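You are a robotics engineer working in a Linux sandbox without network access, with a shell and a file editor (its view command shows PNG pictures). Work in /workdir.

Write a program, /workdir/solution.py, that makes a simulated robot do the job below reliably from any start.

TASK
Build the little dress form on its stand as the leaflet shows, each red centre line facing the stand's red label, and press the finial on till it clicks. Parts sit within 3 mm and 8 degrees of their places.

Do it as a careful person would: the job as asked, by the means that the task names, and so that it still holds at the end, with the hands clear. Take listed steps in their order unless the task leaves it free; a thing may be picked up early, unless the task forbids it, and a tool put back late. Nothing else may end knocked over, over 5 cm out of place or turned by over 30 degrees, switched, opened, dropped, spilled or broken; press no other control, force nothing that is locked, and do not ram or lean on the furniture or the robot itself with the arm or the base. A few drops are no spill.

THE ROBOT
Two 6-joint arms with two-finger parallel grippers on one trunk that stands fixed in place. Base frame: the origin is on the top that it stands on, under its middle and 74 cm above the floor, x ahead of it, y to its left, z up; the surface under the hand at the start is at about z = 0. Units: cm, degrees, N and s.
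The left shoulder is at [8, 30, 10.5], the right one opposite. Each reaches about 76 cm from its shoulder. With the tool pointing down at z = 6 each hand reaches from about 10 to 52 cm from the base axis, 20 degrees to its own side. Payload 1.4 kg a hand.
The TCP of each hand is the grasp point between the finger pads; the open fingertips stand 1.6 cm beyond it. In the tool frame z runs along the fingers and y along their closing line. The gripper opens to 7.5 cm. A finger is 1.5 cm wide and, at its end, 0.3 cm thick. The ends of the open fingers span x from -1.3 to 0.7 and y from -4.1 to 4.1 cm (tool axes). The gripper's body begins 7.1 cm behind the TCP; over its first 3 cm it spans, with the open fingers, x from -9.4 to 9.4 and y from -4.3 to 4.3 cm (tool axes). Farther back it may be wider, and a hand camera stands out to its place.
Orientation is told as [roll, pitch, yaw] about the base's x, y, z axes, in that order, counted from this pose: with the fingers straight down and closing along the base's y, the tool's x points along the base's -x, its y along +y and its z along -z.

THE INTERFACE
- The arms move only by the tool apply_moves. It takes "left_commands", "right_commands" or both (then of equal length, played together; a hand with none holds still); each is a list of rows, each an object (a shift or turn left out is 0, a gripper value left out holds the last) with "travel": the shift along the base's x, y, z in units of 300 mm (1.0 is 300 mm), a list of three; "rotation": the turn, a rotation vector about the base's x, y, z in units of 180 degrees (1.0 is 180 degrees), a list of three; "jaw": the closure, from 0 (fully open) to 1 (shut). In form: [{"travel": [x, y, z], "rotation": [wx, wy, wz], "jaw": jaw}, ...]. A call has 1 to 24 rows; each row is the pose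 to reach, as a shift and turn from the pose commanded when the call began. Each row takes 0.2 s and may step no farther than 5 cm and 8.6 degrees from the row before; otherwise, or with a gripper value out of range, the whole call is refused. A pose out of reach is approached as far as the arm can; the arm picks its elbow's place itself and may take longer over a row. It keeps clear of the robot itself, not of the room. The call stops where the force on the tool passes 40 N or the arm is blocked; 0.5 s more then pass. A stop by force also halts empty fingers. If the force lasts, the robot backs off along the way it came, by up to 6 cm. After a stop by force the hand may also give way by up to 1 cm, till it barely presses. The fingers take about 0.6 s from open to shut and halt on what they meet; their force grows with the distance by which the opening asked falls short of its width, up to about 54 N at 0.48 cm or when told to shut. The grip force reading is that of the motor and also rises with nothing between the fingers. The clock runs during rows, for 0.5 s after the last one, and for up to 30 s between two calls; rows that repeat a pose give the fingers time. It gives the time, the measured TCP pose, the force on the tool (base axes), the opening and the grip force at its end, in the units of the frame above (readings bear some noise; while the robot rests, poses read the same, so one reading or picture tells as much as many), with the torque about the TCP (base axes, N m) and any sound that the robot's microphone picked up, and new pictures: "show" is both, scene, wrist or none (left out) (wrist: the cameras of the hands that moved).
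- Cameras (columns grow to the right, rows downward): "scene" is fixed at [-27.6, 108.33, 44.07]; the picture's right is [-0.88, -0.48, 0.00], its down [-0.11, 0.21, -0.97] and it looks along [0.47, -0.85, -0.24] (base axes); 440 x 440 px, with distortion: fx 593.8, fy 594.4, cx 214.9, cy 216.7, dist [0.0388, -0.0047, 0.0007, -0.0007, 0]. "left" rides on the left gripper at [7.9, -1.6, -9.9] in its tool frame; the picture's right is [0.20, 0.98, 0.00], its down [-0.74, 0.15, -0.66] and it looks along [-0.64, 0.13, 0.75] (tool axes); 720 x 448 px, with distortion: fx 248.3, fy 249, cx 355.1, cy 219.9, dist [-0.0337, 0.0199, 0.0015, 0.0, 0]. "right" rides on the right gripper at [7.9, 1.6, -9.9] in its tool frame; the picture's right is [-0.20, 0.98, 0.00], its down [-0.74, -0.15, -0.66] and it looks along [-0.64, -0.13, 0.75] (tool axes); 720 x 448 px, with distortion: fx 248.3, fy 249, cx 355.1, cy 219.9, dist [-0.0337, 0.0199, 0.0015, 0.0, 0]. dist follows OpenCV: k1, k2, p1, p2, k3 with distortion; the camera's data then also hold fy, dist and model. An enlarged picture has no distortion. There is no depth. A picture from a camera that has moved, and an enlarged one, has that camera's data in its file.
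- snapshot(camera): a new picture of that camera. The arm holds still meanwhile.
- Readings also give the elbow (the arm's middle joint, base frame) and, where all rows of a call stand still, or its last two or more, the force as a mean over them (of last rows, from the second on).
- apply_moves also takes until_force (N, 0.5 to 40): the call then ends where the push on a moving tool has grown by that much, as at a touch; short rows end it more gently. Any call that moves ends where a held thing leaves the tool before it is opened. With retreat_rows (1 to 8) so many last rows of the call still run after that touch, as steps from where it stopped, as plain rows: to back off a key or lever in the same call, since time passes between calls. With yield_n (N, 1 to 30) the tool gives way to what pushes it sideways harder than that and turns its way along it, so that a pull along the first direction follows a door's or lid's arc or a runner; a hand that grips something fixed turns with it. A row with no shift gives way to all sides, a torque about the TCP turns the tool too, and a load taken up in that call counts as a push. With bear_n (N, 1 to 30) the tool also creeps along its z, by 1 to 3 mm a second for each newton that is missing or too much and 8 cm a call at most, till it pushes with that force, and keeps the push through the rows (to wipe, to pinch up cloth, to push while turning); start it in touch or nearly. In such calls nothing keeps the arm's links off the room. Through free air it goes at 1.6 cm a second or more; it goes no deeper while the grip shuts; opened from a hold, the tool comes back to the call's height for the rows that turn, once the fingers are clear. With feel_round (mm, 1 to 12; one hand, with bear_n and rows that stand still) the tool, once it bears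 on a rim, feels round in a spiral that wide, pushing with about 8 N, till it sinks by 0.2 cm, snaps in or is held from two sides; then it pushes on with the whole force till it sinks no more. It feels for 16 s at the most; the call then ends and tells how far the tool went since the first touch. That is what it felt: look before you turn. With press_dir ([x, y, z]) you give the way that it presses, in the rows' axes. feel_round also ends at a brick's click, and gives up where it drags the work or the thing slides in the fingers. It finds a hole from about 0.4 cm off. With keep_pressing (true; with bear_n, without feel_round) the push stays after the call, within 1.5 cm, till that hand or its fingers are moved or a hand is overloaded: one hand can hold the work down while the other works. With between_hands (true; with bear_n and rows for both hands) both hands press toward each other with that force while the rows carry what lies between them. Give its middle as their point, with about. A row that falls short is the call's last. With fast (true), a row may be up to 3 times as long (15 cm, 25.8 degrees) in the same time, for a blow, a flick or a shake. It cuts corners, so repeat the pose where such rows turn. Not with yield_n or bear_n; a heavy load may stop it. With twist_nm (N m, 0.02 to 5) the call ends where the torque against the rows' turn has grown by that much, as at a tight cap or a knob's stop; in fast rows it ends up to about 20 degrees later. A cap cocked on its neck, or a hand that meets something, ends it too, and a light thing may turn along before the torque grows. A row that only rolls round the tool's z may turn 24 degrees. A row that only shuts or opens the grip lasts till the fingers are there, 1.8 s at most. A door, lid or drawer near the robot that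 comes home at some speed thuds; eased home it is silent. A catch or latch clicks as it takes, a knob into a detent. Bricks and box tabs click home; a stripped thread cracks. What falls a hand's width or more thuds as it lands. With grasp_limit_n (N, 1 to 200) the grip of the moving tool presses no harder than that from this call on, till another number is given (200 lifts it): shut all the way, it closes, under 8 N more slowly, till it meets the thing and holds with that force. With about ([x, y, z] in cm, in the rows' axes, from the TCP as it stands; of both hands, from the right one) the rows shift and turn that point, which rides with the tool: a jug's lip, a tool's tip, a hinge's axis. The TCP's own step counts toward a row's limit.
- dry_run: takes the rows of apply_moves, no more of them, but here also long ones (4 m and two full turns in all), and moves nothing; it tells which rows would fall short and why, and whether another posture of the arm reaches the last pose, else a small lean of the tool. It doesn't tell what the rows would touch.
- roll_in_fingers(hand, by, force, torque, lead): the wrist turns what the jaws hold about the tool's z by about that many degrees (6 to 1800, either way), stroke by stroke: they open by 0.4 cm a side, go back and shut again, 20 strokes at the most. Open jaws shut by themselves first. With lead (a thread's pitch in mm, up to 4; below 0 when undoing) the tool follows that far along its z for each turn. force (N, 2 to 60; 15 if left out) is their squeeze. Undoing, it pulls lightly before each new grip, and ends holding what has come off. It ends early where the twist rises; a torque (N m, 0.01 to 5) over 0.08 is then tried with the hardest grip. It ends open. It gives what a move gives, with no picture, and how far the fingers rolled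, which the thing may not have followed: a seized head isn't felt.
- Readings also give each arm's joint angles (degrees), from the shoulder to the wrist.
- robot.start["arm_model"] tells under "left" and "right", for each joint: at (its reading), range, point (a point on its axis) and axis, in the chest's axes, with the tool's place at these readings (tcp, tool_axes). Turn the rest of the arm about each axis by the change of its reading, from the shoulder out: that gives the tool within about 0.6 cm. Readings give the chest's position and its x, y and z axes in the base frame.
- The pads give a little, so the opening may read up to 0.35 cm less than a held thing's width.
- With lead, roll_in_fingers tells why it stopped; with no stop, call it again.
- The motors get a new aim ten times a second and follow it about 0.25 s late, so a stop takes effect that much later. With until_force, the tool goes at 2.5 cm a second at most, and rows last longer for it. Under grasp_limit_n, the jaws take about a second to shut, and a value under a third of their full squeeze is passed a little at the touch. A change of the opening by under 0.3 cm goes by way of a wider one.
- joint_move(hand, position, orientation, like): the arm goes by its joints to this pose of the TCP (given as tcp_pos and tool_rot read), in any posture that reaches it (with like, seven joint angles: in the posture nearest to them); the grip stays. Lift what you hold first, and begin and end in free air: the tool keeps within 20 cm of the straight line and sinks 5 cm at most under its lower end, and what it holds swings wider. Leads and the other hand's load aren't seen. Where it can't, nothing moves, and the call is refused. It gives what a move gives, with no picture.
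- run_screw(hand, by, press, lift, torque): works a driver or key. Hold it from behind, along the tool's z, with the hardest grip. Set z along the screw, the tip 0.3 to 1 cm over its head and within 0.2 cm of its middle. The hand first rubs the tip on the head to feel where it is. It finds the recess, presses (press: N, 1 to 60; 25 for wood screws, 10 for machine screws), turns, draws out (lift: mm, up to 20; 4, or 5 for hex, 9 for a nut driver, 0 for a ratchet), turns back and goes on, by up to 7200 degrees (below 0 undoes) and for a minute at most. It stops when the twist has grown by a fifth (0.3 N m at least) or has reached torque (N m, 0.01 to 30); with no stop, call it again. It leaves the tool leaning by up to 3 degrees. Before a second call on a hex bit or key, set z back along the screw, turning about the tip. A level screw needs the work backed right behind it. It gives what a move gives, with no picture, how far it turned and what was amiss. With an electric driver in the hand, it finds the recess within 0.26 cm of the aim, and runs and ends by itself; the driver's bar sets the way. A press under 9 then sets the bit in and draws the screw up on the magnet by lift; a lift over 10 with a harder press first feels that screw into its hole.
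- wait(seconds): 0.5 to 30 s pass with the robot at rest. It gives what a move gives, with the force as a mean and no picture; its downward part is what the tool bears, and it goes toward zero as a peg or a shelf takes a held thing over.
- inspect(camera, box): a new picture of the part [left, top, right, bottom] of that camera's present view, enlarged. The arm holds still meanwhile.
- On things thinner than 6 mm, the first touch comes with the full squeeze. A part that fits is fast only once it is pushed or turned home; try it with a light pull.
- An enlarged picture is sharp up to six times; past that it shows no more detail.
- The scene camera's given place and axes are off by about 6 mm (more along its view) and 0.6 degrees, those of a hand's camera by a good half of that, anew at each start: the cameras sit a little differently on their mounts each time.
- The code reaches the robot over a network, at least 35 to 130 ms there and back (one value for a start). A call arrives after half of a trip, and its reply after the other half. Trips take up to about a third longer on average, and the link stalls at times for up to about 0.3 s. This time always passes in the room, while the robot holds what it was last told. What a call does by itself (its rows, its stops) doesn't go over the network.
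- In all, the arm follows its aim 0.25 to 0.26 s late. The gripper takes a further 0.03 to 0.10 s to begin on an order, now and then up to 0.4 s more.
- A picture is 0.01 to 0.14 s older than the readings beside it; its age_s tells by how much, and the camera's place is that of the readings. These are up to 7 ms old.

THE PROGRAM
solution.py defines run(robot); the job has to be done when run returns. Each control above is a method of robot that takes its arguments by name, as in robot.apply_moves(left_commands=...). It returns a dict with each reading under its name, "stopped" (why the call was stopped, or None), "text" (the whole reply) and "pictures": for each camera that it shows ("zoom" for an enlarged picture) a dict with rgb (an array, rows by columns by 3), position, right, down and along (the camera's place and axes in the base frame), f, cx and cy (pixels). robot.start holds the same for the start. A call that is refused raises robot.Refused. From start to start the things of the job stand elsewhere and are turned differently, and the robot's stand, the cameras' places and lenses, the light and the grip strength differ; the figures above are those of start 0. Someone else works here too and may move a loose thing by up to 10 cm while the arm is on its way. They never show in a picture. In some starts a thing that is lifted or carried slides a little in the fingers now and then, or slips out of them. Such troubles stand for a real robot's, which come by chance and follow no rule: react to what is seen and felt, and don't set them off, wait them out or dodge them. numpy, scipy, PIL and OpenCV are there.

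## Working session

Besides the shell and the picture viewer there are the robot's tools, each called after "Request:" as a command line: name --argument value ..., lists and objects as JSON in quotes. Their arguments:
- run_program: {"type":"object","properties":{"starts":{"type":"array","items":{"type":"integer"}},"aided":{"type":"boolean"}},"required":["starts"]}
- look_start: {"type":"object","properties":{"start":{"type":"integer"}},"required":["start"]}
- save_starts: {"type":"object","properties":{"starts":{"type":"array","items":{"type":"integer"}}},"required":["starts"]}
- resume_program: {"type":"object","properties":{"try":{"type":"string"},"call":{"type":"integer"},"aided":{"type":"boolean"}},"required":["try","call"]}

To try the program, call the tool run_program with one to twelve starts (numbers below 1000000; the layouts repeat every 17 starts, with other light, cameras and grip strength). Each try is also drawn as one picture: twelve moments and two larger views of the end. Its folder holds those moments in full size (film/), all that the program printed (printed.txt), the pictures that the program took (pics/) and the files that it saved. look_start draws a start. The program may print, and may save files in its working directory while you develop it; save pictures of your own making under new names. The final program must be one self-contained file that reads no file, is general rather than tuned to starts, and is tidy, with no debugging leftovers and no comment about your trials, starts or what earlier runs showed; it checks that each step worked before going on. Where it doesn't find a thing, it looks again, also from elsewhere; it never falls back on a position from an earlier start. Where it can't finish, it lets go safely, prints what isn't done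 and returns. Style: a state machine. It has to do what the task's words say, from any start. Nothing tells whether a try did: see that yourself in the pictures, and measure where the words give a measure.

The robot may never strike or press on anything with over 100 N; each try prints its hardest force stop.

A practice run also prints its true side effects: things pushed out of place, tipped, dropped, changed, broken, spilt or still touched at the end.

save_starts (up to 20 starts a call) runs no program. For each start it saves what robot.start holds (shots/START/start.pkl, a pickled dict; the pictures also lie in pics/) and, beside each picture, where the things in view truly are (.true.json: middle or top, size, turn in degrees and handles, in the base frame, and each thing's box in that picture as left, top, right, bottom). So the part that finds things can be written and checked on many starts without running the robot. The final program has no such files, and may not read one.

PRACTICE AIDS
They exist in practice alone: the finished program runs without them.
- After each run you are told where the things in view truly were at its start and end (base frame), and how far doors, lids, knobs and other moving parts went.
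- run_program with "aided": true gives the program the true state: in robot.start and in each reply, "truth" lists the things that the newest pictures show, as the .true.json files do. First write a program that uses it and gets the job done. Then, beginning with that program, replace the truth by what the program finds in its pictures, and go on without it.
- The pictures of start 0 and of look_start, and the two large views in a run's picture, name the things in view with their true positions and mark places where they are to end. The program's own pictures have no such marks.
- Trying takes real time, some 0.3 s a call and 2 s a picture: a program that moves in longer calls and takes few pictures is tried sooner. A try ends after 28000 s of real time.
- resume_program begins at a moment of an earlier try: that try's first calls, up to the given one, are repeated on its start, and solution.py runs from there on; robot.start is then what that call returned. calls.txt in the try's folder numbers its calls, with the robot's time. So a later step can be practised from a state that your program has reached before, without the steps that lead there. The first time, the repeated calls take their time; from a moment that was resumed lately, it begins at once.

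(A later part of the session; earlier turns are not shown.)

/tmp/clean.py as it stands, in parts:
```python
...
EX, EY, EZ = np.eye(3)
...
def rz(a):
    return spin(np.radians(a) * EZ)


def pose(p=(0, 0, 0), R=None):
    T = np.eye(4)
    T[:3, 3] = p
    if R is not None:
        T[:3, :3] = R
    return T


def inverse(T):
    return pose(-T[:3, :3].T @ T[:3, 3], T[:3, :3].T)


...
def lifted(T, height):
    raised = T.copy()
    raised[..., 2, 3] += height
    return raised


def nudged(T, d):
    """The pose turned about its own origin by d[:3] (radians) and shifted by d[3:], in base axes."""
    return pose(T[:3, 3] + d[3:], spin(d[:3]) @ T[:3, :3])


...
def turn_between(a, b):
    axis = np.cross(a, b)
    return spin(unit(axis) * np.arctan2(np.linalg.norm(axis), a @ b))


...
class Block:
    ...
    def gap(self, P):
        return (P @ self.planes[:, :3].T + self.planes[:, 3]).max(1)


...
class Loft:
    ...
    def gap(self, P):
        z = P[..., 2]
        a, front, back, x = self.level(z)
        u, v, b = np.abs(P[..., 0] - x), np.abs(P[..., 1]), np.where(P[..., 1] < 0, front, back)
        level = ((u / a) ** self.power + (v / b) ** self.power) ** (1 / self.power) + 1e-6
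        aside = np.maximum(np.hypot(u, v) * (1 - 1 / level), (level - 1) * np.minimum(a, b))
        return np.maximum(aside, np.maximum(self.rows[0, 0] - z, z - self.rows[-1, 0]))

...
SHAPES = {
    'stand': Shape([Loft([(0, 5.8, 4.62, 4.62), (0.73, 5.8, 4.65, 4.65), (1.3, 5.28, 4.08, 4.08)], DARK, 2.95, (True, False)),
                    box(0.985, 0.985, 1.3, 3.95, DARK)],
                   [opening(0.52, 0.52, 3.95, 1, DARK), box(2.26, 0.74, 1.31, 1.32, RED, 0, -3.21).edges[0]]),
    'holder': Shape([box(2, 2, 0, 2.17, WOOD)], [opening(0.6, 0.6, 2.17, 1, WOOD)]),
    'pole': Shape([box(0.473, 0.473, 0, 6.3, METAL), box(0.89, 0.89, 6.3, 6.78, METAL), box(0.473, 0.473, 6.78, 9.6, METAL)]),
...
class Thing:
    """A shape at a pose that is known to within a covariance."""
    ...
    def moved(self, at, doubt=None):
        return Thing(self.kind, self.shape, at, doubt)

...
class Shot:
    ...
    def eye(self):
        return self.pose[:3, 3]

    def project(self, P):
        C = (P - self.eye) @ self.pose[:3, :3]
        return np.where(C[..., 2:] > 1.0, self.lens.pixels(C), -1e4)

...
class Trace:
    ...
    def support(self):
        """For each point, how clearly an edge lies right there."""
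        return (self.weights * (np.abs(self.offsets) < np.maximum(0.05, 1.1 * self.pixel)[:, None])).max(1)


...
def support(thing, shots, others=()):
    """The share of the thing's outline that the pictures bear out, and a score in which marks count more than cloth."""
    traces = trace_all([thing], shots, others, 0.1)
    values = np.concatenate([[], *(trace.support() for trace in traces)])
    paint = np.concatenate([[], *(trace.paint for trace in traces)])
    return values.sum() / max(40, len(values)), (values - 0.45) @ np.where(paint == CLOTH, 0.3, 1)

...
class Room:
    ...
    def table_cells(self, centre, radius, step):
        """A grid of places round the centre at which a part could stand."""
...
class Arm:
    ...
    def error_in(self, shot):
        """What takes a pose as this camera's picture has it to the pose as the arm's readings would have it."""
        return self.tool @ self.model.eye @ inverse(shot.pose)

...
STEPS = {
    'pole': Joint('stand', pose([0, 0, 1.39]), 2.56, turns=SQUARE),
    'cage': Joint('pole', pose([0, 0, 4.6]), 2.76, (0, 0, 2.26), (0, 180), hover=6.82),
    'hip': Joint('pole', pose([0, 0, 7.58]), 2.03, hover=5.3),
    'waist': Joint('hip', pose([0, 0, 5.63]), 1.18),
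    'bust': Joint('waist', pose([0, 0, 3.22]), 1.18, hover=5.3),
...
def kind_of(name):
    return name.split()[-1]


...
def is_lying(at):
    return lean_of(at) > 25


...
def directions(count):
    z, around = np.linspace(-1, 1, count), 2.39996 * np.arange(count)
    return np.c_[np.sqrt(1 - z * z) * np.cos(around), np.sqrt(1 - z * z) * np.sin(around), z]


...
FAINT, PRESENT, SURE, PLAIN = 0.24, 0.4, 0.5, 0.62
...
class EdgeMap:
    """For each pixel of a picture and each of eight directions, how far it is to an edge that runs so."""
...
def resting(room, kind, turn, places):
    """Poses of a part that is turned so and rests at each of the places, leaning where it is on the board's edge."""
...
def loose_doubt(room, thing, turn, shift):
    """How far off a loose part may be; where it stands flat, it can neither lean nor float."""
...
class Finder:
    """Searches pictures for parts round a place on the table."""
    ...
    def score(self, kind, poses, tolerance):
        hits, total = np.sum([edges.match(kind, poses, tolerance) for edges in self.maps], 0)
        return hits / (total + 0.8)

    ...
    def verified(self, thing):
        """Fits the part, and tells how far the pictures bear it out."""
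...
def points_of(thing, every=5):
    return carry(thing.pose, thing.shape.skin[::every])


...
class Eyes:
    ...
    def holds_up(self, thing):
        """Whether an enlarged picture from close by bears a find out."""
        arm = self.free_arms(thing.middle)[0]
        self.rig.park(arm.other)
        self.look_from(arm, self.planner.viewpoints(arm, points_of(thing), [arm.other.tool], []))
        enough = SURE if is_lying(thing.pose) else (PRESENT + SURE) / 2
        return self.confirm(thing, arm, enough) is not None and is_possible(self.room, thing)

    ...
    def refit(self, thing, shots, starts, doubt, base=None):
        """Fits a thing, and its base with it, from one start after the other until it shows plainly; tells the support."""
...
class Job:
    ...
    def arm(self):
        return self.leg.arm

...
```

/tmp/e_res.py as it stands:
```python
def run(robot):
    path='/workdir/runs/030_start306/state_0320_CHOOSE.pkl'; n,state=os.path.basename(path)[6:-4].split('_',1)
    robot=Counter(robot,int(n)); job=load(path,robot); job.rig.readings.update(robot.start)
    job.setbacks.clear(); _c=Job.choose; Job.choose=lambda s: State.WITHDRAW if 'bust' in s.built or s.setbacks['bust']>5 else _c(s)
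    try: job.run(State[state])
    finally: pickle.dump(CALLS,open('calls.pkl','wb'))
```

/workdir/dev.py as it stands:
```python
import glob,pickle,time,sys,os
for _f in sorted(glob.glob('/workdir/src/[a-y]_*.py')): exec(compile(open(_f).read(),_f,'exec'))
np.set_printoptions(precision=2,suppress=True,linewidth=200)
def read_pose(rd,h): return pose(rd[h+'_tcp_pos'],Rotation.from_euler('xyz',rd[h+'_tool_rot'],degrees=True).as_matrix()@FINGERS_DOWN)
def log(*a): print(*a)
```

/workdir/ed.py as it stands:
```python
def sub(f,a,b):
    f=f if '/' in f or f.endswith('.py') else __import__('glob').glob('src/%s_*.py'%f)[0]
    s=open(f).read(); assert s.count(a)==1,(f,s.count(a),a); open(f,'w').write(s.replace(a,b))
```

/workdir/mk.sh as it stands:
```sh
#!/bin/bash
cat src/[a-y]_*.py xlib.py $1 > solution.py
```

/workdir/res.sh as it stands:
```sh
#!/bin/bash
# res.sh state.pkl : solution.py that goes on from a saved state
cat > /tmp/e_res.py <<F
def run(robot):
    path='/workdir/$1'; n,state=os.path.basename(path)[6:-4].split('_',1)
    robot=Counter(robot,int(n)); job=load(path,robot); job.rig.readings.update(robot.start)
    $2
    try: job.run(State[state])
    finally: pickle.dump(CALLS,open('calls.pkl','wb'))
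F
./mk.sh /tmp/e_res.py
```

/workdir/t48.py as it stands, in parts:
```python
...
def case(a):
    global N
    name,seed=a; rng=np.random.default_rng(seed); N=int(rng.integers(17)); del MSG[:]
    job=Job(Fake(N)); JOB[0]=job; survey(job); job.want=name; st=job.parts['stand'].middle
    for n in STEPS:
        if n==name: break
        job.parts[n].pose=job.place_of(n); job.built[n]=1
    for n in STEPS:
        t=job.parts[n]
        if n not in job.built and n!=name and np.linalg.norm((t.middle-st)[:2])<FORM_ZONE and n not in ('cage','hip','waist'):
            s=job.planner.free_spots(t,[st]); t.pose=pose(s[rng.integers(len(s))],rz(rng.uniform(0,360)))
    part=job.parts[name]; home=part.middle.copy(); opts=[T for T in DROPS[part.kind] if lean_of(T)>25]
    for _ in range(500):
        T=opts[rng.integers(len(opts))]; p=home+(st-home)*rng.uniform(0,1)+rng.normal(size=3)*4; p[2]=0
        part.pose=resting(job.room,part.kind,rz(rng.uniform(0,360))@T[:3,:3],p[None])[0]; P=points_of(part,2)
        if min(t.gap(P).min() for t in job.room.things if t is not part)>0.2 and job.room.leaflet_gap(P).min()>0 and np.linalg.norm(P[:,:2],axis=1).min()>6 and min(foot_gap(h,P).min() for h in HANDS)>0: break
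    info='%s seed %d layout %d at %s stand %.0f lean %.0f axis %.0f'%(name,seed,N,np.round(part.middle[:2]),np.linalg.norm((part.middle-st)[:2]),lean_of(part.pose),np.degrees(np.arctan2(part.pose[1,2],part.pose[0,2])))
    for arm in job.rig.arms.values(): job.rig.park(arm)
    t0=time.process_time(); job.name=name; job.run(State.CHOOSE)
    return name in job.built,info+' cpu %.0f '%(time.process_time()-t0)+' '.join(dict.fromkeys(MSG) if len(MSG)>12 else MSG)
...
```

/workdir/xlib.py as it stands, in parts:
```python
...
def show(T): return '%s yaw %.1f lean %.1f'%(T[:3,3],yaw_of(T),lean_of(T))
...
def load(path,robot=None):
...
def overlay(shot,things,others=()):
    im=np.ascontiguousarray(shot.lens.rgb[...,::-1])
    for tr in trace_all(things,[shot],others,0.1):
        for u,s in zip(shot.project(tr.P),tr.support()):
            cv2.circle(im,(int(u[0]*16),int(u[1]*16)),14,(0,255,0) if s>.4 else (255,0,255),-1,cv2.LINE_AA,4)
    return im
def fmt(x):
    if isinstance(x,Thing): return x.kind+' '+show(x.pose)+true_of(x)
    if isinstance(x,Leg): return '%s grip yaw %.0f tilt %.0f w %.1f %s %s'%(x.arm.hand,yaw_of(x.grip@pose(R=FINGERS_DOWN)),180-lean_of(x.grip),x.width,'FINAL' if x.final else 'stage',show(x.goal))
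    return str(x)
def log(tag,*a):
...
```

```bash
cd /workdir; export OMP_NUM_THREADS=1; cat > t52.py <<'E'
exec(open('/workdir/fake.py').read())
exec(open('xlib.py').read()); PICS=False
eyes,shots,cells=load(sys.argv[1],None); kind=sys.argv[2]; room=eyes.room
f=Finder(room,np.zeros(3),1); f.cells=cells; f.maps=[EdgeMap(s) for s in shots]
stand=eyes.parts['stand']
print(len(cells),len(shots),stand.middle)
t=time.process_time()
c=cells[np.linalg.norm((cells-stand.middle)[:,:2],axis=1)<9]; print(len(c))
turns=[rz(yaw)@turn_between(down,-EZ) for down in directions(62)[1:-1] for yaw in range(0,360,20)]
poses=np.concatenate([lifted(resting(room,kind,turn,c),h) for turn in turns for h in (0,1.3)]); print(len(poses))
sc=np.concatenate([f.score(kind,p,1.0) for p in np.array_split(poses,len(poses)//3000)]); print('cpu',time.process_time()-t)
rng=np.random.default_rng(0); mid=SHAPES[kind].middle; mids=poses[:,:3,:3]@mid+poses[:,:3,3]; out=[]
for k in range(25):
    i=sc.argmax(); T=poses[i]; s0=sc[i]
    sc[(np.linalg.norm(mids-mids[i],axis=1)<1.9)&(poses[:,:3,2]@T[:3,2]>0.8)]=0
    for w in (1,.6,.4):
        P=np.array([T@pose(mid)@nudged(np.eye(4),d)@pose(-mid) for d in rng.normal(size=(150,6))*w*np.r_[[.14]*3,[.4]*3]]+[T]); s=f.score(kind,P,0.5); T=P[s.argmax()]
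    th=Thing(kind,SHAPES[kind],T); v=f.verified(th)
    print('%.2f %.2f ver %.2f'%(s0,s.max(),v),show(th.pose),th.middle,'gap %.1f'%stand.gap(points_of(th,1)).min()); out.append((v,th))
th=max(out,key=lambda o:o[0])[1]
ims=[]
for s in shots[:3]:
    u=s.project(th.middle).astype(int); im=np.pad(overlay(s,[th],room.things),((80,80),(80,80),(0,0))); ims.append(cv2.resize(im[u[1]:u[1]+160,u[0]:u[0]+160],None,fx=3,fy=3))
cv2.imwrite('v/m.png',np.hstack(ims)); print('cpu',time.process_time()-t)
E
python t52.py runs/036_start1024/finder_0070.pkl pole
```

```text
1112 3 [31.47  8.24  2.65]
244
527040
cpu 9.197507044
0.69 0.65 ver 0.66 [37.25  8.88  1.02] yaw -83.1 lean 47.5 [33.74  9.35  4.26] gap -0.1
0.65 0.51 ver 0.27 [28.09  8.37  8.19] yaw -80.0 lean 136.8 [31.36  8.64  4.69] gap -0.9
0.61 0.50 ver 0.24 [34.4   8.61  2.33] yaw -88.4 lean 40.7 [31.37  9.36  5.97] gap -0.2
0.61 0.53 ver 0.46 [27.64 10.01  9.82] yaw 70.3 lean 132.0 [31.18  9.65  6.61] gap 0.1
0.60 0.45 ver 0.23 [36.89  8.9   1.62] yaw -161.5 lean 72.5 [32.33  8.44  3.07] gap -0.7
0.58 0.40 ver 0.22 [26.96  5.95  4.24] yaw 108.3 lean 102.2 [31.38  7.53  3.23] gap -0.8
0.57 0.49 ver 0.33 [27.99  8.31  7.94] yaw -112.2 lean 134.3 [31.43  8.21  4.59] gap -0.9
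0.57 0.40 ver 0.24 [36.45 10.68  3.44] yaw -125.8 lean 106.1 [32.21  8.87  2.11] gap -0.6
0.57 0.54 ver 0.40 [37.71  8.36 -0.18] yaw -168.2 lean 51.7 [33.95  8.56  2.8 ] gap -0.6
0.57 0.40 ver 0.24 [34.35 12.81  9.95] yaw 87.5 lean 127.9 [31.85  9.96  7.  ] gap 0.1
0.57 0.41 ver 0.23 [34.44 13.18  2.62] yaw 16.2 lean 46.7 [31.97 10.71  5.91] gap 0.2
0.57 0.40 ver 0.19 [28.1   9.24  1.43] yaw -13.4 lean 18.7 [29.58  9.67  5.98] gap -0.6
0.57 0.49 ver 0.36 [30.25  9.76  7.57] yaw 157.5 lean 137.3 [33.49  9.44  4.04] gap -0.6
0.56 0.38 ver 0.22 [24.59  7.23  7.7 ] yaw 20.1 lean 120.0 [28.68  8.01  5.3 ] gap -0.9
0.56 0.40 ver 0.24 [28.23  8.27  1.61] yaw -143.2 lean 49.3 [31.65  9.51  4.74] gap -0.6
0.56 0.42 ver 0.28 [28.55 10.07  2.18] yaw 173.0 lean 41.4 [26.12  8.03  5.79] gap -0.3
0.55 0.45 ver 0.29 [28.69  9.83  6.48] yaw -95.1 lean 127.9 [32.47  9.59  3.53] gap -0.6
0.54 0.45 ver 0.32 [24.03  6.39  8.1 ] yaw -92.3 lean 143.8 [26.26  8.14  4.22] gap -0.6
0.54 0.51 ver 0.34 [35.41  9.13  2.68] yaw 8.4 lean 47.5 [31.89  9.53  5.92] gap 0.1
0.54 0.38 ver 0.21 [34.97 10.52  7.88] yaw -133.5 lean 122.0 [31.27  8.83  5.33] gap -0.3
0.54 0.40 ver 0.26 [28.93  8.79  9.5 ] yaw -71.9 lean 168.5 [28.38  8.01  4.8 ] gap -0.6
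0.53 0.43 ver 0.23 [35.54  9.74  1.57] yaw -4.3 lean 51.9 [31.77  9.52  4.53] gap -0.6
0.53 0.38 ver 0.22 [33.94 10.43  4.95] yaw 150.6 lean 104.3 [29.5   9.03  3.76] gap -0.4
0.53 0.38 ver 0.22 [34.82 12.93 10.3 ] yaw 101.4 lean 145.7 [33.7  10.47  6.33] gap -0.5
0.53 0.40 ver 0.18 [33.48 10.48  3.39] yaw -5.6 lean 64.5 [29.34  9.21  5.45] gap 0.0
cpu 11.827851589
```

View /workdir/v/m.png

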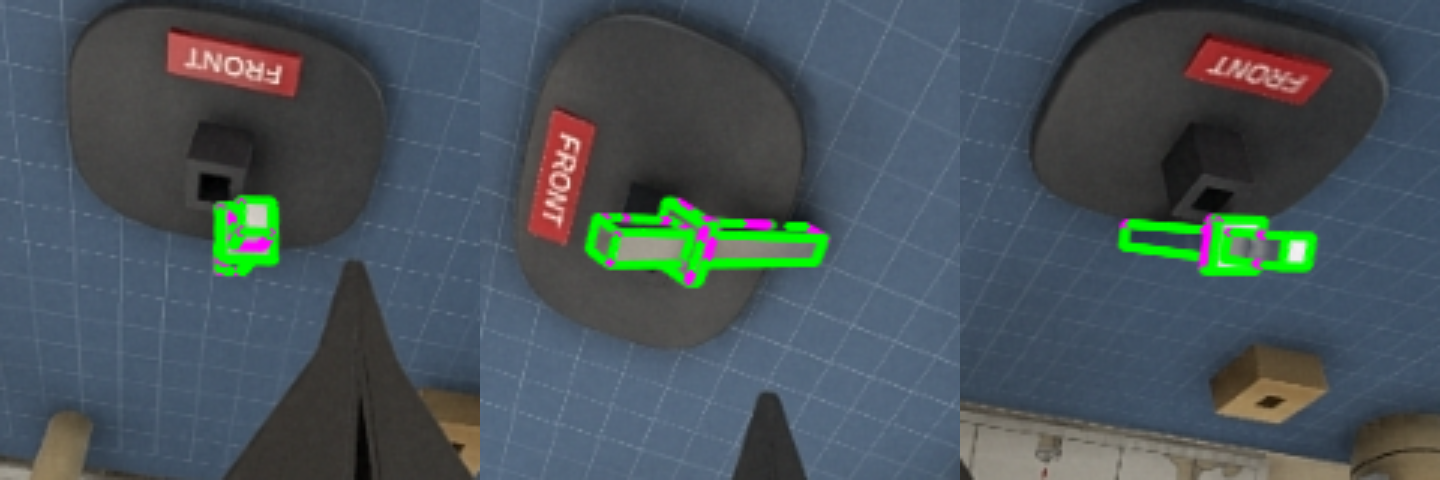

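```bash
cd /workdir; export OMP_NUM_THREADS=1; cat > /tmp/p6.py <<'E'
from ed import sub
sub('j','''        self.room, self.maps = room, []
        self.cells = room.table_cells(centre, radius, 1.0)
''','''        self.room, self.maps = room, []
        cells = room.table_cells(centre, radius, 1.0)
        self.cells = cells[np.argsort(np.linalg.norm(cells - centre, axis=1))]
''')
sub('j','''    def views(self, thing):
''','''    def propped(self, kind, count):
        """The best poses at any slant, for a part that may have fallen on the stand's foot or against something."""
        shape, found = SHAPES[kind], []
        cells = self.cells[np.min([thing.gap(self.cells + EZ) for thing in self.room.things], 0) < shape.radius][:500]
        for down, yaw, height in itertools.product(directions(62), range(0, 360, 20), (0, 1.3)) if len(cells) else ():
            poses = lifted(resting(self.room, kind, rz(yaw) @ turn_between(down, -EZ), cells), height)
            scores = self.score(kind, poses, 1.0)
            found.append((scores.max(), poses[scores.argmax()]))
        return best_of([self.polished(kind, at) for at in best_of(found, 6 * count)], count)

    def polished(self, kind, at):
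        """The best pose close to this one, with its score."""
        centre = pose(SHAPES[kind].middle)
        for width in (1, 0.6, 0.4):
            steps = self.room.random.normal(size=(150, 6)) * width * np.repeat([0.14, 0.4], 3)
            poses = np.array([at] + [nudged(at @ centre, step) @ inverse(centre) for step in steps])
            scores = self.score(kind, poses, 0.5)
            at = poses[scores.argmax()]
        return scores.max(), at

    def views(self, thing):
''')
sub('j','''        return [at for score, at in sorted(found, key=lambda item: -item[0])[:count] if score > 0.2]
''','''        return best_of(found, count)
''')
sub('j','''class Finder:
''','''def best_of(scored, count):
    return [at for score, at in sorted(scored, key=lambda item: -item[0])[:count] if score > 0.2]


def is_pinned(thing, shots, others):
    """Whether the outline fits worse a little way along the part's axis; if not, it only lies on some straight edges."""
    return support(thing, shots, others)[0] - support(thing.moved(thing.pose @ pose(0.6 * EZ)), shots, others)[0] > 0.07


class Effort(enum.IntEnum):
    """Which poses a search takes in."""
    UPRIGHT = enum.auto()
    ANY_WAY_UP = enum.auto()
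    PROPPED = enum.auto()


class Finder:
''')
sub('j','''    def find(self, kind, any_way_up):
''','''    def starts(self, kind, effort):
        if effort is Effort.PROPPED:
            return self.propped(kind, 12)
''')
sub('j','''        """Yields what could be a part of that kind and isn't known yet, with its support: the likeliest first, none twice."""
        starts = self''','''        starts = self''')
sub('j','''        if any_way_up and kind''','''        if effort is Effort.ANY_WAY_UP and kind''')
sub('j','''        finds = [(thing, self.verified(thing)) for thing in (Thing(kind, SHAPES[kind], at) for at in starts)]
        log('      find', kind, any_way_up,''','''        return starts

    def find(self, kind, effort):
        """Yields what could be a part of that kind and isn't known yet, with its support: the likeliest first, none twice."""
        things = [Thing(kind, SHAPES[kind], at) for at in self.starts(kind, effort)]
        finds = [(thing, self.verified(thing)) for thing in things]
        log('      find', kind, effort.name,''')
sub('k','''        for thorough in (False, True):
            for name in self.missing:
                for thing, share in itertools.islice(finder.find(kind_of(name), thorough), 3 if thorough else 1):
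                    if self.holds_up(thing) if thorough else share > SURE:
                        self.parts[name] = thing
                        self.room.things.append(thing)
                        log('   found', name, thing)
                        break
''','''        for effort, name in itertools.product(Effort, self.missing):
            if name in self.parts or effort is Effort.PROPPED and not (name in STEPS and name in self.last_seen):
                continue
            at_a_glance = effort is Effort.UPRIGHT
            for thing, share in itertools.islice(finder.find(kind_of(name), effort), 1 if at_a_glance else 3):
                if share > SURE if at_a_glance else self.holds_up(thing):
                    self.parts[name] = thing
                    self.room.things.append(thing)
                    log('   found', name, thing)
                    break
''')
sub('k','''        if self.refit(thing, [shot], starts, lambda part, reach: loose_doubt(self.room, part, 8 * reach, 0.6 * reach)) > enough:
            return arm.error_in(shot)
''','''        share = self.refit(thing, [shot], starts, lambda part, reach: loose_doubt(self.room, part, 8 * reach, 0.6 * reach))
        log('      pinned', is_lying(thing.pose) and '%.2f' % (share - support(thing.moved(thing.pose @ pose(0.6 * EZ)), [shot], [t for t in self.room.things if t is not thing])[0]))
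        others = [other for other in self.room.things if other is not thing]
        if share > enough and (not is_lying(thing.pose) or is_pinned(thing, [shot], others)):
            return arm.error_in(shot)
''')
E
PYTHONPATH=. python /tmp/p6.py; cat > t53.py <<'E'
exec(open('/workdir/fake.py').read())
exec(open('xlib.py').read()); PICS=False
for a in sys.argv[2:]:
    eyes,shots,cells=load(a,None); kind=sys.argv[1]; room=eyes.room
    f=Finder(room,np.zeros(3),1); c=eyes.last_seen[[n for n in eyes.missing if kind in n][0]].middle; f.cells=cells[np.argsort(np.linalg.norm(cells-c,axis=1))]; f.maps=[EdgeMap(s) for s in shots]
    t=time.process_time()
    for th,s in f.find(kind,Effort.PROPPED): print('  ',fmt(th),'%.2f'%s)
    print(a,'cpu',time.process_time()-t,len(shots))
E
python t53.py pole runs/036_start1024/finder_0070.pkl; python t53.py bust runs/034_start1015/finder_0453.pkl runs/034_start1016/finder_0414.pkl; cat replay.py
```

```text
      find pole PROPPED [0.66 0.66 0.66 0.66 0.66 0.66 0.66 0.66 0.66 0.66 0.43 0.43]
   pole [37.25  8.88  1.02] yaw 96.9 lean 47.5 0.66
runs/036_start1024/finder_0070.pkl cpu 18.320193148999998 3
      find bust PROPPED [0.54 0.54 0.54 0.54 0.54 0.43 0.43 0.54 0.54 0.54 0.43 0.23]
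   bust [37.24  2.93  4.92] yaw 44.2 lean 114.9 0.54
runs/034_start1015/finder_0453.pkl cpu 20.120442906 3
      find bust PROPPED [0.12 0.12 0.15 0.13 0.11 0.11 0.11 0.15 0.15 0.13 0.11 0.11]
runs/034_start1016/finder_0414.pkl cpu 10.164948549999998 3
exec(open('/workdir/dev.py').read())
exec(open('/workdir/xlib.py').read())
import json
class Stop(BaseException): pass
class Replay:
    class Refused(Exception): pass
    def __init__(self,run,n,end=10**9,loose=False):
        self.run,self.n,self.end,self.loose=run,n,end,loose
        self.calls=pickle.load(open(run+'/calls.pkl','rb'))
        files=sorted((f for f in os.listdir(run+'/pics') if f.endswith('.png') and not f.startswith('000')),key=lambda f:int(f.split('_')[0]))
        shots=[c[0] for c in self.calls if c[1] in('snapshot','inspect')]
        self.files=dict(zip(shots[::-1],files[::-1])); self.by={c[0]:c for c in self.calls}
        self.start=dict(self.calls[0][3])
        if os.path.exists(run+'/start.pkl'): self.start=pickle.load(open(run+'/start.pkl','rb'))
    def picture(self,f):
        d=json.load(open(self.run+'/pics/'+f[:-4]+'.json')); d['rgb']=cv2.imread(self.run+'/pics/'+f)[...,::-1].copy(); return d
    def __getattr__(self,name):
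        def g(**k):
            self.n+=1
            if self.n>self.end or self.n not in self.by: raise Stop('end')
            if self.by[self.n][1]!=name:
                if name=='apply_moves' and self.loose: self.n-=1; return {}
                while self.loose and self.by[self.n][1] in('apply_moves','wait') and self.by[self.n][1]!=name:
                    JOB[0].rig.readings.update(self.by[self.n][3]); self.n+=1
                if self.by[self.n][1]!=name: raise Stop('diverged at %d: %s vs %s'%(self.n,name,self.by[self.n][1]))
            rep=dict(self.by[self.n][3])
            if self.n in self.files:
                f=self.files[self.n]; rep['pictures']={f[:-4].split('_')[1]:self.picture(f)}
            return rep
        return g
def replay(run,n,end,before=None,loose=True):
    run='/workdir/runs/'+run; os.makedirs('/tmp/rp',exist_ok=True); os.chdir('/tmp/rp')
    path=sorted(glob.glob(run+'/state_%04d_*.pkl'%n))[-1]; r=Replay(run,n,end,loose); job=load(path,r); JOB[0]=job
    if before: before(job)
    try: job.run(State[path[:-4].split('_',3)[-1]])
    except Stop as s: print('STOP',s)
    return job
if __name__=='__main__': replay(sys.argv[1],int(sys.argv[2]),int(sys.argv[3]))
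```

```bash
cd /workdir; export OMP_NUM_THREADS=1; PYTHONPATH=. python - <<'E'
from ed import sub
sub('j','''    return [at for score, at in sorted(scored, key=lambda item: -item[0])[:count] if score > 0.2]
''','''    """The poses with the best scores, no more than three of them along one axis."""
    kept = []
    for score, at in sorted(scored, key=lambda item: -item[0]):
        if score > 0.2 and len(kept) < count and sum((np.abs(at - other)[:3, 2:] < [0.3, 1.2]).all() for other in kept) < 3:
            kept.append(at)
    return kept
''')
E
python t53.py pole runs/036_start1024/finder_0070.pkl; python t53.py bust runs/034_start1015/finder_0453.pkl
python replay.py 036_start1024 59 74 | grep -E "refit|pinned|found|STOP"; python replay.py 036_start1024 188 205 | grep -E "refit|pinned|found|STOP";python replay.py 036_start1024 206 221 | grep -E "refit|pinned|found|STOP"; python replay.py 034_start1015 442 458 | grep -E "refit|pinned|found|STOP"; grep -nE "SEARCH|lean (8|9)[0-9]" runs/034_start1018/log.txt runs/036_start1025/log.txt | cut -c1-150; ls runs/034_start1018/state* runs/036_start1025/state* | cut -d/ -f2,3 | tr '\n' ' '
```

```text
      find pole PROPPED [0.66 0.66 0.66 0.39 0.66 0.46 0.46 0.3  0.34 0.55 0.31 0.42]
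   pole [37.25  8.88  1.02] yaw 96.9 lean 47.5 0.66
   pole [27.65 10.01  9.83] yaw 70.3 lean 132.1 0.46
   pole [20.63 -2.73  1.36] yaw -117.5 lean 75.6 0.42
   pole [21.46 -2.37  0.68] yaw -5.4 lean 43.5 0.31
runs/036_start1024/finder_0070.pkl cpu 17.440129494 3
      find bust PROPPED [0.54 0.54 0.43 0.21 0.23 0.22 0.21 0.22 0.26 0.23 0.23 0.15]
   bust [37.24  2.93  4.92] yaw 44.2 lean 114.9 0.54
runs/034_start1015/finder_0453.pkl cpu 18.416849567 3
      refit 0.61 #74 pole [55.45  4.32  0.7 ] yaw -106.2 lean 91.7
      pinned 0.00
STOP end
      refit 0.63 #205 pole [55.25  6.54  0.85] yaw -107.8 lean 93.0
      pinned -0.00
STOP end
      refit 0.64 #221 pole [55.02  7.    1.02] yaw 73.6 lean 92.3
      pinned 0.02
STOP end
      refit 0.77 #458 bust [37.28  2.9   4.93] yaw 43.3 lean 115.0
      pinned 0.38
   found bust bust [37.28  2.9   4.93] yaw 43.3 lean 115.0
STOP end
runs/034_start1018/log.txt:51:== SEARCH bust call 69 clock 161.2 real 369 cpu 42
runs/034_start1018/log.txt:71:== SEARCH second arm call 97 clock 200.2 real 464 cpu 45
runs/034_start1018/log.txt:75:      refit 0.64 #111 arm [17.06 27.19  1.61] yaw -17.6 lean 93.6
runs/034_start1018/log.txt:76:   found second arm arm [17.06 27.19  1.61] yaw -17.6 lean 93.6
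runs/034_start1018/log.txt:84:== SEARCH plate call 116 clock 229.7 real 541 cpu 48
runs/034_start1018/log.txt:331:   plan second arm 4 left grip yaw 60 tilt 110 w 2.2 stage [29.97 24.25  2.24] yaw -37.6 lean 93.6
runs/034_start1018/log.txt:334:      refit 0.78 #480 arm [17.04 27.02  1.69] yaw -18.6 lean 92.7
runs/034_start1018/log.txt:338:      refit 0.91 #491 arm [30.11 24.58  6.62] yaw -50.9 lean 96.2
runs/034_start1018/log.txt:342:      refit 0.94 #499 arm [30.1  24.22  1.82] yaw -36.5 lean 89.8
runs/034_start1018/log.txt:348:      refit 0.93 #505 arm [30.1  24.17  1.72] yaw -39.0 lean 88.4
runs/034_start1018/log.txt:358:      refit 0.84 #519 arm [30.42 23.85  1.74] yaw -73.8 lean 88.4
runs/034_start1018/log.txt:363:      refit 0.88 #524 arm [30.43 23.85  1.71] yaw -79.1 lean 89.5
runs/034_start1018/log.txt:372:      refit 0.86 #537 arm [30.43 23.85  1.74] yaw -77.2 lean 88.9
runs/036_start1025/log.txt:29:      refit 0.76 #54 arm [ 15.45 -16.77   1.18] yaw 166.6 lean 91.2
runs/036_start1025/log.txt:30:   found first arm arm [ 15.45 -16.77   1.18] yaw 166.6 lean 91.2
runs/036_start1025/log.txt:274:   plan first arm 4 right grip yaw -165 tilt 91 w 2.5 stage [ 30.1  -35.52   1.78] yaw -173.4 lean 91.2
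runs/036_start1025/log.txt:277:      refit 0.69 #402 arm [ 15.55 -16.79   1.1 ] yaw 166.9 lean 91.4
runs/036_start1025/log.txt:282:      refit 0.90 #414 arm [ 29.92 -35.46   6.14] yaw -173.2 lean 90.9
runs/036_start1025/log.txt:285:      refit 0.88 #421 arm [ 30.13 -35.55   1.69] yaw -173.4 lean 91.7
runs/036_start1025/log.txt:290:      refit 0.94 #427 arm [ 30.06 -35.61   1.71] yaw -173.5 lean 91.2
034_start1018/state_0052_CHOOSE.pkl 034_start1018/state_0068_RECOVER.pkl 034_start1018/state_0069_SEARCH.pkl 034_start1018/state_0080_CHOOSE.pkl 034_start1018/state_0096_RECOVER.pkl 034_start1018/state_0097_SEARCH.pkl 034_start1018/state_0111_CHOOSE.pkl 034_start1018/state_0116_SEARCH.pkl 034_start1018/state_0127_CHOOSE.pkl 034_start1018/state_0149_CHOOSE.pkl 034_start1018/state_0200_CHOOSE.pkl 034_start1018/state_0251_CHOOSE.pkl 034_start1018/state_0300_CHOOSE.pkl 034_start1018/state_0350_CHOOSE.pkl 034_start1018/state_0400_CHOOSE.pkl 034_start1018/state_0426_CHOOSE.pkl 034_start1018/state_0474_CHOOSE.pkl 034_start1018/state_0499_CHOOSE.pkl 034_start1018/state_0513_RECOVER.pkl 034_start1018/state_0514_CHOOSE.pkl 034_start1018/state_0519_CHOOSE.pkl 034_start1018/state_0531_RECOVER.pkl 034_start1018/state_0532_CHOOSE.pkl 034_start1018/state_0557_CHOOSE.pkl 034_start1018/state_0602_CHOOSE.pkl 034_start1018/state_0604_RECOVER.pkl 034_start1018/state_0605_CHOOSE.pkl 034_start1018/state_0629_CHOOSE.pkl 034_start1018/state_0674_CHOOSE.pkl 034_start1018/state_0720_CHOOSE.pkl 034_start1018/state_0770_AUDIT.pkl 034_start1018/state_0770_CHOOSE.pkl 036_start1025/state_0059_CHOOSE.pkl 036_start1025/state_0082_CHOOSE.pkl 036_start1025/state_0107_CHOOSE.pkl 036_start1025/state_0130_CHOOSE.pkl 036_start1025/state_0187_CHOOSE.pkl 036_start1025/state_0233_CHOOSE.pkl 036_start1025/state_0278_CHOOSE.pkl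 036_start1025/state_0324_CHOOSE.pkl 036_start1025/state_0351_CHOOSE.pkl 036_start1025/state_0395_CHOOSE.pkl 036_start1025/state_0421_CHOOSE.pkl 036_start1025/state_0447_CHOOSE.pkl 036_start1025/state_0496_CHOOSE.pkl 036_start1025/state_0521_CHOOSE.pkl 036_start1025/state_0567_CHOOSE.pkl 036_start1025/state_0619_CHOOSE.pkl 036_start1025/state_0664_CHOOSE.pkl 036_start1025/state_0704_AUDIT.pkl 036_start1025/state_0704_CHOOSE.pkl 
```

```bash
cd /workdir; export OMP_NUM_THREADS=1; for a in "036_start1025 395 421" "036_start1025 421 430" "034_start1018 97 111" "034_start1018 474 499" "034_start1018 499 506" "034_start1018 514 519" "034_start1018 519 525"; do echo "-- $a"; python replay.py $a 2>&1 | grep -E "refit|pinned|STOP|Error" | cut -c1-120; done; ls runs/031_start1008/state* | cut -d/ -f3 | tr '\n' ' '; grep -E "lean (8|9)[0-9]" runs/031_start1008/log.txt | cut -c1-130
```

```text
-- 036_start1025 395 421
      refit 0.69 #402 arm [ 15.55 -16.79   1.1 ] yaw 166.9 lean 91.4
      pinned 0.34
      refit 0.90 #414 arm [ 29.92 -35.46   6.14] yaw -173.2 lean 90.9
      refit 0.88 #421 arm [ 30.13 -35.55   1.69] yaw -173.4 lean 91.7
      pinned 0.39
STOP end
-- 036_start1025 421 430
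      refit 0.94 #427 arm [ 30.06 -35.61   1.71] yaw -173.5 lean 91.2
      pinned 0.41
STOP end
-- 034_start1018 97 111
      refit 0.64 #111 arm [17.06 27.19  1.61] yaw -17.6 lean 93.6
      pinned 0.25
STOP end
-- 034_start1018 474 499
      refit 0.78 #480 arm [17.04 27.02  1.69] yaw -18.6 lean 92.7
      pinned 0.31
      refit 0.91 #491 arm [30.11 24.58  6.62] yaw -50.9 lean 96.2
      refit 0.94 #499 arm [30.1  24.22  1.82] yaw -36.5 lean 89.8
      pinned 0.40
STOP end
-- 034_start1018 499 506
      refit 0.93 #505 arm [30.1  24.17  1.72] yaw -39.0 lean 88.4
      pinned 0.38
STOP end
-- 034_start1018 514 519
      refit 0.84 #519 arm [30.42 23.85  1.74] yaw -73.8 lean 88.4
      pinned 0.41
STOP end
-- 034_start1018 519 525
      refit 0.88 #524 arm [30.43 23.85  1.71] yaw -79.1 lean 89.5
      pinned 0.41
STOP end
state_0052_CHOOSE.pkl state_0058_SEARCH.pkl state_0070_CHOOSE.pkl state_0097_CHOOSE.pkl state_0122_CHOOSE.pkl state_0178_CHOOSE.pkl state_0229_CHOOSE.pkl state_0277_CHOOSE.pkl state_0324_CHOOSE.pkl state_0350_CHOOSE.pkl state_0401_CHOOSE.pkl state_0414_RECOVER.pkl state_0415_CHOOSE.pkl state_0426_CHOOSE.pkl state_0453_CHOOSE.pkl state_0482_CHOOSE.pkl state_0511_CHOOSE.pkl state_0565_CHOOSE.pkl state_0591_CHOOSE.pkl state_0639_CHOOSE.pkl state_0687_CHOOSE.pkl state_0737_CHOOSE.pkl state_0781_AUDIT.pkl state_0781_CHOOSE.pkl       refit 0.74 #52 arm [ 15.5  -16.75   1.13] yaw 166.9 lean 91.1
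   found second arm arm [ 15.5  -16.75   1.13] yaw 166.9 lean 91.1
   plan first arm 4 right grip yaw -165 tilt 83 w 2.5 stage [ 37.28 -33.38   1.78] yaw -113.1 lean 91.1
      refit 0.77 #407 arm [ 15.58 -16.82   1.11] yaw 166.9 lean 91.4
   plan first arm 4 right grip yaw -165 tilt 83 w 2.3 stage [ 40.08 -35.63   1.79] yaw -172.9 lean 91.3
      refit 0.89 #419 arm [ 39.86 -35.46   6.07] yaw -171.8 lean 90.7
      refit 0.87 #426 arm [ 40.13 -35.71   1.69] yaw -173.4 lean 91.0
   plan first arm 99 right grip yaw -165 tilt 91 w 2.6 stage [ 38.47 -33.79   1.77] yaw -133.4 lean 91.0
      refit 0.88 #431 arm [ 40.13 -35.7    1.69] yaw -173.8 lean 91.0
      refit 0.92 #445 arm [ 38.53 -33.93   6.29] yaw -133.4 lean 91.4
      refit 0.87 #453 arm [ 38.36 -33.73   1.69] yaw -132.8 lean 91.2
      refit 0.91 #459 arm [ 38.33 -33.84   1.7 ] yaw -132.9 lean 90.8
```

```bash
cd /workdir; ./res.sh runs/036_start1024/state_0059_SEARCH.pkl "_c=Job.choose; Job.choose=lambda s: State.WITHDRAW if 'pole' in s.built or s.setbacks['pole']>7 else _c(s)"
```

```text
(no output)
```

Request:
resume_program --try "036_start1024" --call 59 --aided true

```text
start 1024: the program ran to its end; ended at 272 s after 84 calls; force stops 0; side effects: none; picture: runs/037_start1024/film.png
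truly, at the start (base frame, cm): square form pole middle [45.6, 21.0, 5.4], turned -90.0 degrees; skirt cage middle [20.9, 2.4, 2.1], turned 91.0 degrees; hip section middle [35.8, -23.4, 4.0], turned 70.0 degrees; waist section middle [15.9, 15.1, 2.7], turned 109.0 degrees; bust section middle [49.7, 34.2, 4.8], turned 84.0 degrees; neck section middle [11.5, -12.3, 1.9], turned -9.0 degrees; form arm middle [51.1, 1.6, 4.2], turned -147.0 degrees; form arm middle [30.6, 46.2, 3.6], turned -136.0 degrees; wooden finial middle [47.5, -5.4, 2.1], turned 36.0 degrees; blue project board middle [35.6, 8.0, 1.4], turned -90.0 degrees; small form stand middle [31.6, 8.0, 2.6], turned -90.0 degrees; dress form leaflet middle [65.4, 8.0, 13.3], turned -90.0 degrees
truly, at the end (base frame, cm): square form pole middle [31.6, 8.0, 6.8], turned -179.0 degrees; skirt cage middle [20.9, 2.4, 2.1], turned 91.0 degrees; hip section middle [35.8, -23.4, 4.0], turned 70.0 degrees; waist section middle [15.9, 15.1, 2.7], turned 109.0 degrees; bust section middle [49.7, 34.2, 4.8], turned 84.0 degrees; neck section middle [11.5, -12.3, 1.9], turned -9.0 degrees; form arm middle [51.1, 1.6, 4.2], turned -147.0 degrees; form arm middle [30.6, 46.2, 3.6], turned -136.0 degrees; wooden finial middle [47.5, -5.4, 2.1], turned 36.0 degrees
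37.34  8.92  1.02] yaw -83.4 lean 47.7 TRUE d[ 0.06  0.09 -0.05] yaw -166 tilt 48 (own yaw -83)
== CHOOSE pole call 91 clock 202.7 real 211 cpu 25
   plan pole 4 left grip yaw 90 tilt 5 w 0.9 FINAL [31.47  8.24  2.07] yaw -90.7 lean 0.4
== FETCH pole call 91 clock 202.7 real 211 cpu 26
      round stand 0.89
      refit 0.91 #96 pole [37.39  8.98  1.05] yaw -82.6 lean 48.1 TRUE d[ 0.08  0.14 -0.04] yaw -166 tilt 48 (own yaw -82)
      pinned 0.33
   at [ 0.02  0.06 -0.15] [-0.4 -0.8 -1.1]
   gap 0.9 0.9460000000000001
== PRESENT pole call 106 clock 222.8 real 235 cpu 26
      round stand 0.97
      refit 0.80 #115 pole [31.69  8.11  7.12] yaw -91.0 lean 0.9 TRUE d[-0.03  0.03  0.02] yaw -180 tilt 1 (own yaw -91)
   sight [0.32 5.07 1.  ] base 0.84 [-0.8  0.7 -1.1]
   slid 0.19 1.3
== LINE_UP pole call 115 clock 235.6 real 258 cpu 27
   settle [-0.11 -0.06  2.78] [ 2.7 -3.1  0.8]
   settle [-0.06  0.03  2.76] [-0.1 -0.5 -0.6]
   settle [ 0.08 -0.14  3.11] [ 2.2 -1.4  1.2]
      refit 0.81 #123 pole [31.58  8.11  5.12] yaw -90.5 lean 0.7 TRUE d[0.01 0.05 0.02] yaw -179 tilt 1 (own yaw -90)
   sight [0.23 3.08 0.59] base 0.81 [ 0.4 -1.2  0.6]
   slid 0.06 0.5
== ENTER pole call 124 clock 244.0 real 270 cpu 27
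   push 2.16 [-0.04  0.01  2.34] [ 0.  -0.9  0. ]
   push 2.16 [-0.07  0.01  2.25] [ 0.7 -0.4  0.3]
      refit 0.81 #129 pole [31.44  8.27  4.28] yaw -90.4 lean 0.6 TRUE d[-0.04 -0.   -0.02] yaw -179 tilt 1 (own yaw -90)
   sight [0.   2.25 0.48] base 0.79 [ 0.4 -0.4  0.3]
== SEAT pole call 129 clock 248.1 real 279 cpu 28
   push 0.85 [-0.06 -0.06  0.83] [0.6 0.2 0. ]
   push 0.05 [0.04 0.01 0.  ] [ 0.  -0.2  0.8]
   push -0.15 [-0.02  0.03 -0.02] [ 0.8 -0.3  3. ]
      refit 0.81 #135 pole [31.48  8.29  2.01] yaw -90.3 lean 0.7 TRUE d[0.07 0.11 0.01] yaw -179 tilt 1 (own yaw -90)
   sight [ 0.01 -0.01  0.43] base 0.80 [ 0.6 -0.1  2.3]
== RELEASE pole call 135 clock 255.7 real 294 cpu 28
   eased [-0.01  0.05 -0.01] [-0.3 -0.8  0.2]
== CHECK pole call 139 clock 261.4 real 301 cpu 28
      refit 0.83 #141 pole [31.48  8.28  2.02] yaw -89.8 lean 0.1 TRUE d[0.03 0.08 0.02] yaw -179 tilt 0 (own yaw -89)
   check pole [ 0.01 -0.01  0.78] pole [31.48  8.28  2.02] yaw -89.8 lean 0.1 TRUE d[0.03 0.08 0.02] yaw -179 tilt 0 (own yaw -89)
== CHOOSE pole call 141 clock 261.4 real 303 cpu 28
== WITHDRAW pole call 141 clock 261.4 real 304 cpu 28
Not done: cage, hip, waist, bust, first arm, second arm, neck, plate, finial not in place (the part has left the fingers).
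```

```bash
cd /workdir; export OMP_NUM_THREADS=1; cp -r src src_bak11; sed -e 's/p=home+(st-home)\*rng.uniform(0,1)+rng.normal(size=3)\*4; p\[2\]=0/p=st+rz(rng.uniform(0,360))@EX*rng.uniform(5,13); p[2]=0/' -e 's/opts=\[T for T in DROPS\[part.kind\] if lean_of(T)>25\]/opts=DROPS.get(part.kind,[np.eye(4)])/' t48.py > t54.py; python -c "
import pickle,numpy as np
D=pickle.load(open('drops.pkl','rb'))
for k,v in D.items(): print(k,len(v),np.mean([T[2,2]>0.9 for T in v]))"; timeout 570 python -W ignore t54.py 14 finial neck plate second_arm bust waist 2>&1 | grep -v invented | cut -c1-200
```

```text
pole 150 0.03333333333333333
cage 150 0.8733333333333333
hip 150 0.48
waist 150 0.82
bust 150 0.24666666666666667
arm 150 0.06
neck 150 0.37333333333333335
finial 150 0.21333333333333335
finial 9 / 14
   BAD finial seed 1 layout 8 at [37.  1.] stand 6 lean 0 axis -112 cpu 17 there is no way to take the finial there is no way to take the finial there is no way to take the finial
   BAD finial seed 3 layout 13 at [33.  9.] stand 11 lean 85 axis -68 cpu 16 there is no way to take the finial there is no way to take the finial there is no way to take the finial
   BAD finial seed 6 layout 7 at [27. 10.] stand 8 lean 85 axis -144 cpu 16 there is no way to take the finial there is no way to take the finial there is no way to take the finial
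   BAD finial seed 7 layout 16 at [41.  1.] stand 11 lean 85 axis 13 cpu 15 there is no way to take the finial there is no way to take the finial there is no way to take the finial
   BAD finial seed 12 layout 10 at [38. -4.] stand 7 lean 85 axis -167 cpu 14 there is no way to take the finial there is no way to take the finial there is no way to take the finial
neck 12 / 14
   BAD neck seed 9 layout 7 at [33. -8.] stand 11 lean 93 axis -48 cpu 38 plat:rU fini:rU there is no way to take the neck there is no way to take the neck there is no way to take the neck
   BAD neck seed 10 layout 13 at [37.  5.] stand 9 lean 97 axis -166 cpu 9 there is no way to take the neck there is no way to take the neck there is no way to take the neck
```

```bash
cd /workdir && python final.py && wc -l solution.py && python -c "import ast;ast.parse(open('solution.py').read())" && head -80 solution.py
```

```text
lines 2696 longest 138 over 130: 11
2696 solution.py
"""Builds the little dress form on its stand.

Lengths are in cm and angles in degrees unless a name says otherwise; a pose is a 4 x 4 matrix.
The readings of the arms are some degrees off, so every hand camera is located on the grid of the
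project board, the arms are calibrated from that, and parts are measured by fitting their outlines.
"""
import collections
import copy
import enum
import functools
import itertools

import cv2
import numpy as np
from scipy import ndimage
from scipy.sparse.csgraph import dijkstra
from scipy.spatial import ConvexHull
from scipy.spatial.distance import cdist
from scipy.spatial.transform import Rotation

# ---------------------------------------------------------------- poses

EX, EY, EZ = np.eye(3)
HANDS = ('left', 'right')
SIDE = {'left': 1, 'right': -1}
OTHER = {'left': 'right', 'right': 'left'}
FINGERS_DOWN = np.diag([-1.0, 1.0, -1.0])


def spin(w):
    """Rotation matrix of a rotation vector in radians."""
    return cv2.Rodrigues(np.asarray(w, float))[0]


def spin_vector(R):
    return Rotation.from_matrix(R).as_rotvec()


def rx(a):
    return spin(np.radians(a) * EX)


def ry(a):
    return spin(np.radians(a) * EY)


def rz(a):
    return spin(np.radians(a) * EZ)


def pose(p=(0, 0, 0), R=None):
    T = np.eye(4)
    T[:3, 3] = p
    if R is not None:
        T[:3, :3] = R
    return T


def inverse(T):
    return pose(-T[:3, :3].T @ T[:3, 3], T[:3, :3].T)


def carry(T, points):
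    return np.asarray(points, float) @ T[:3, :3].T + T[:3, 3]


def shifted(T, d):
    return pose(T[:3, 3] + d, T[:3, :3])


def lifted(T, height):
    raised = T.copy()
    raised[..., 2, 3] += height
    return raised


def nudged(T, d):
    """The pose turned about its own origin by d[:3] (radians) and shifted by d[3:], in base axes."""
    return pose(T[:3, 3] + d[3:], spin(d[:3]) @ T[:3, :3])
```

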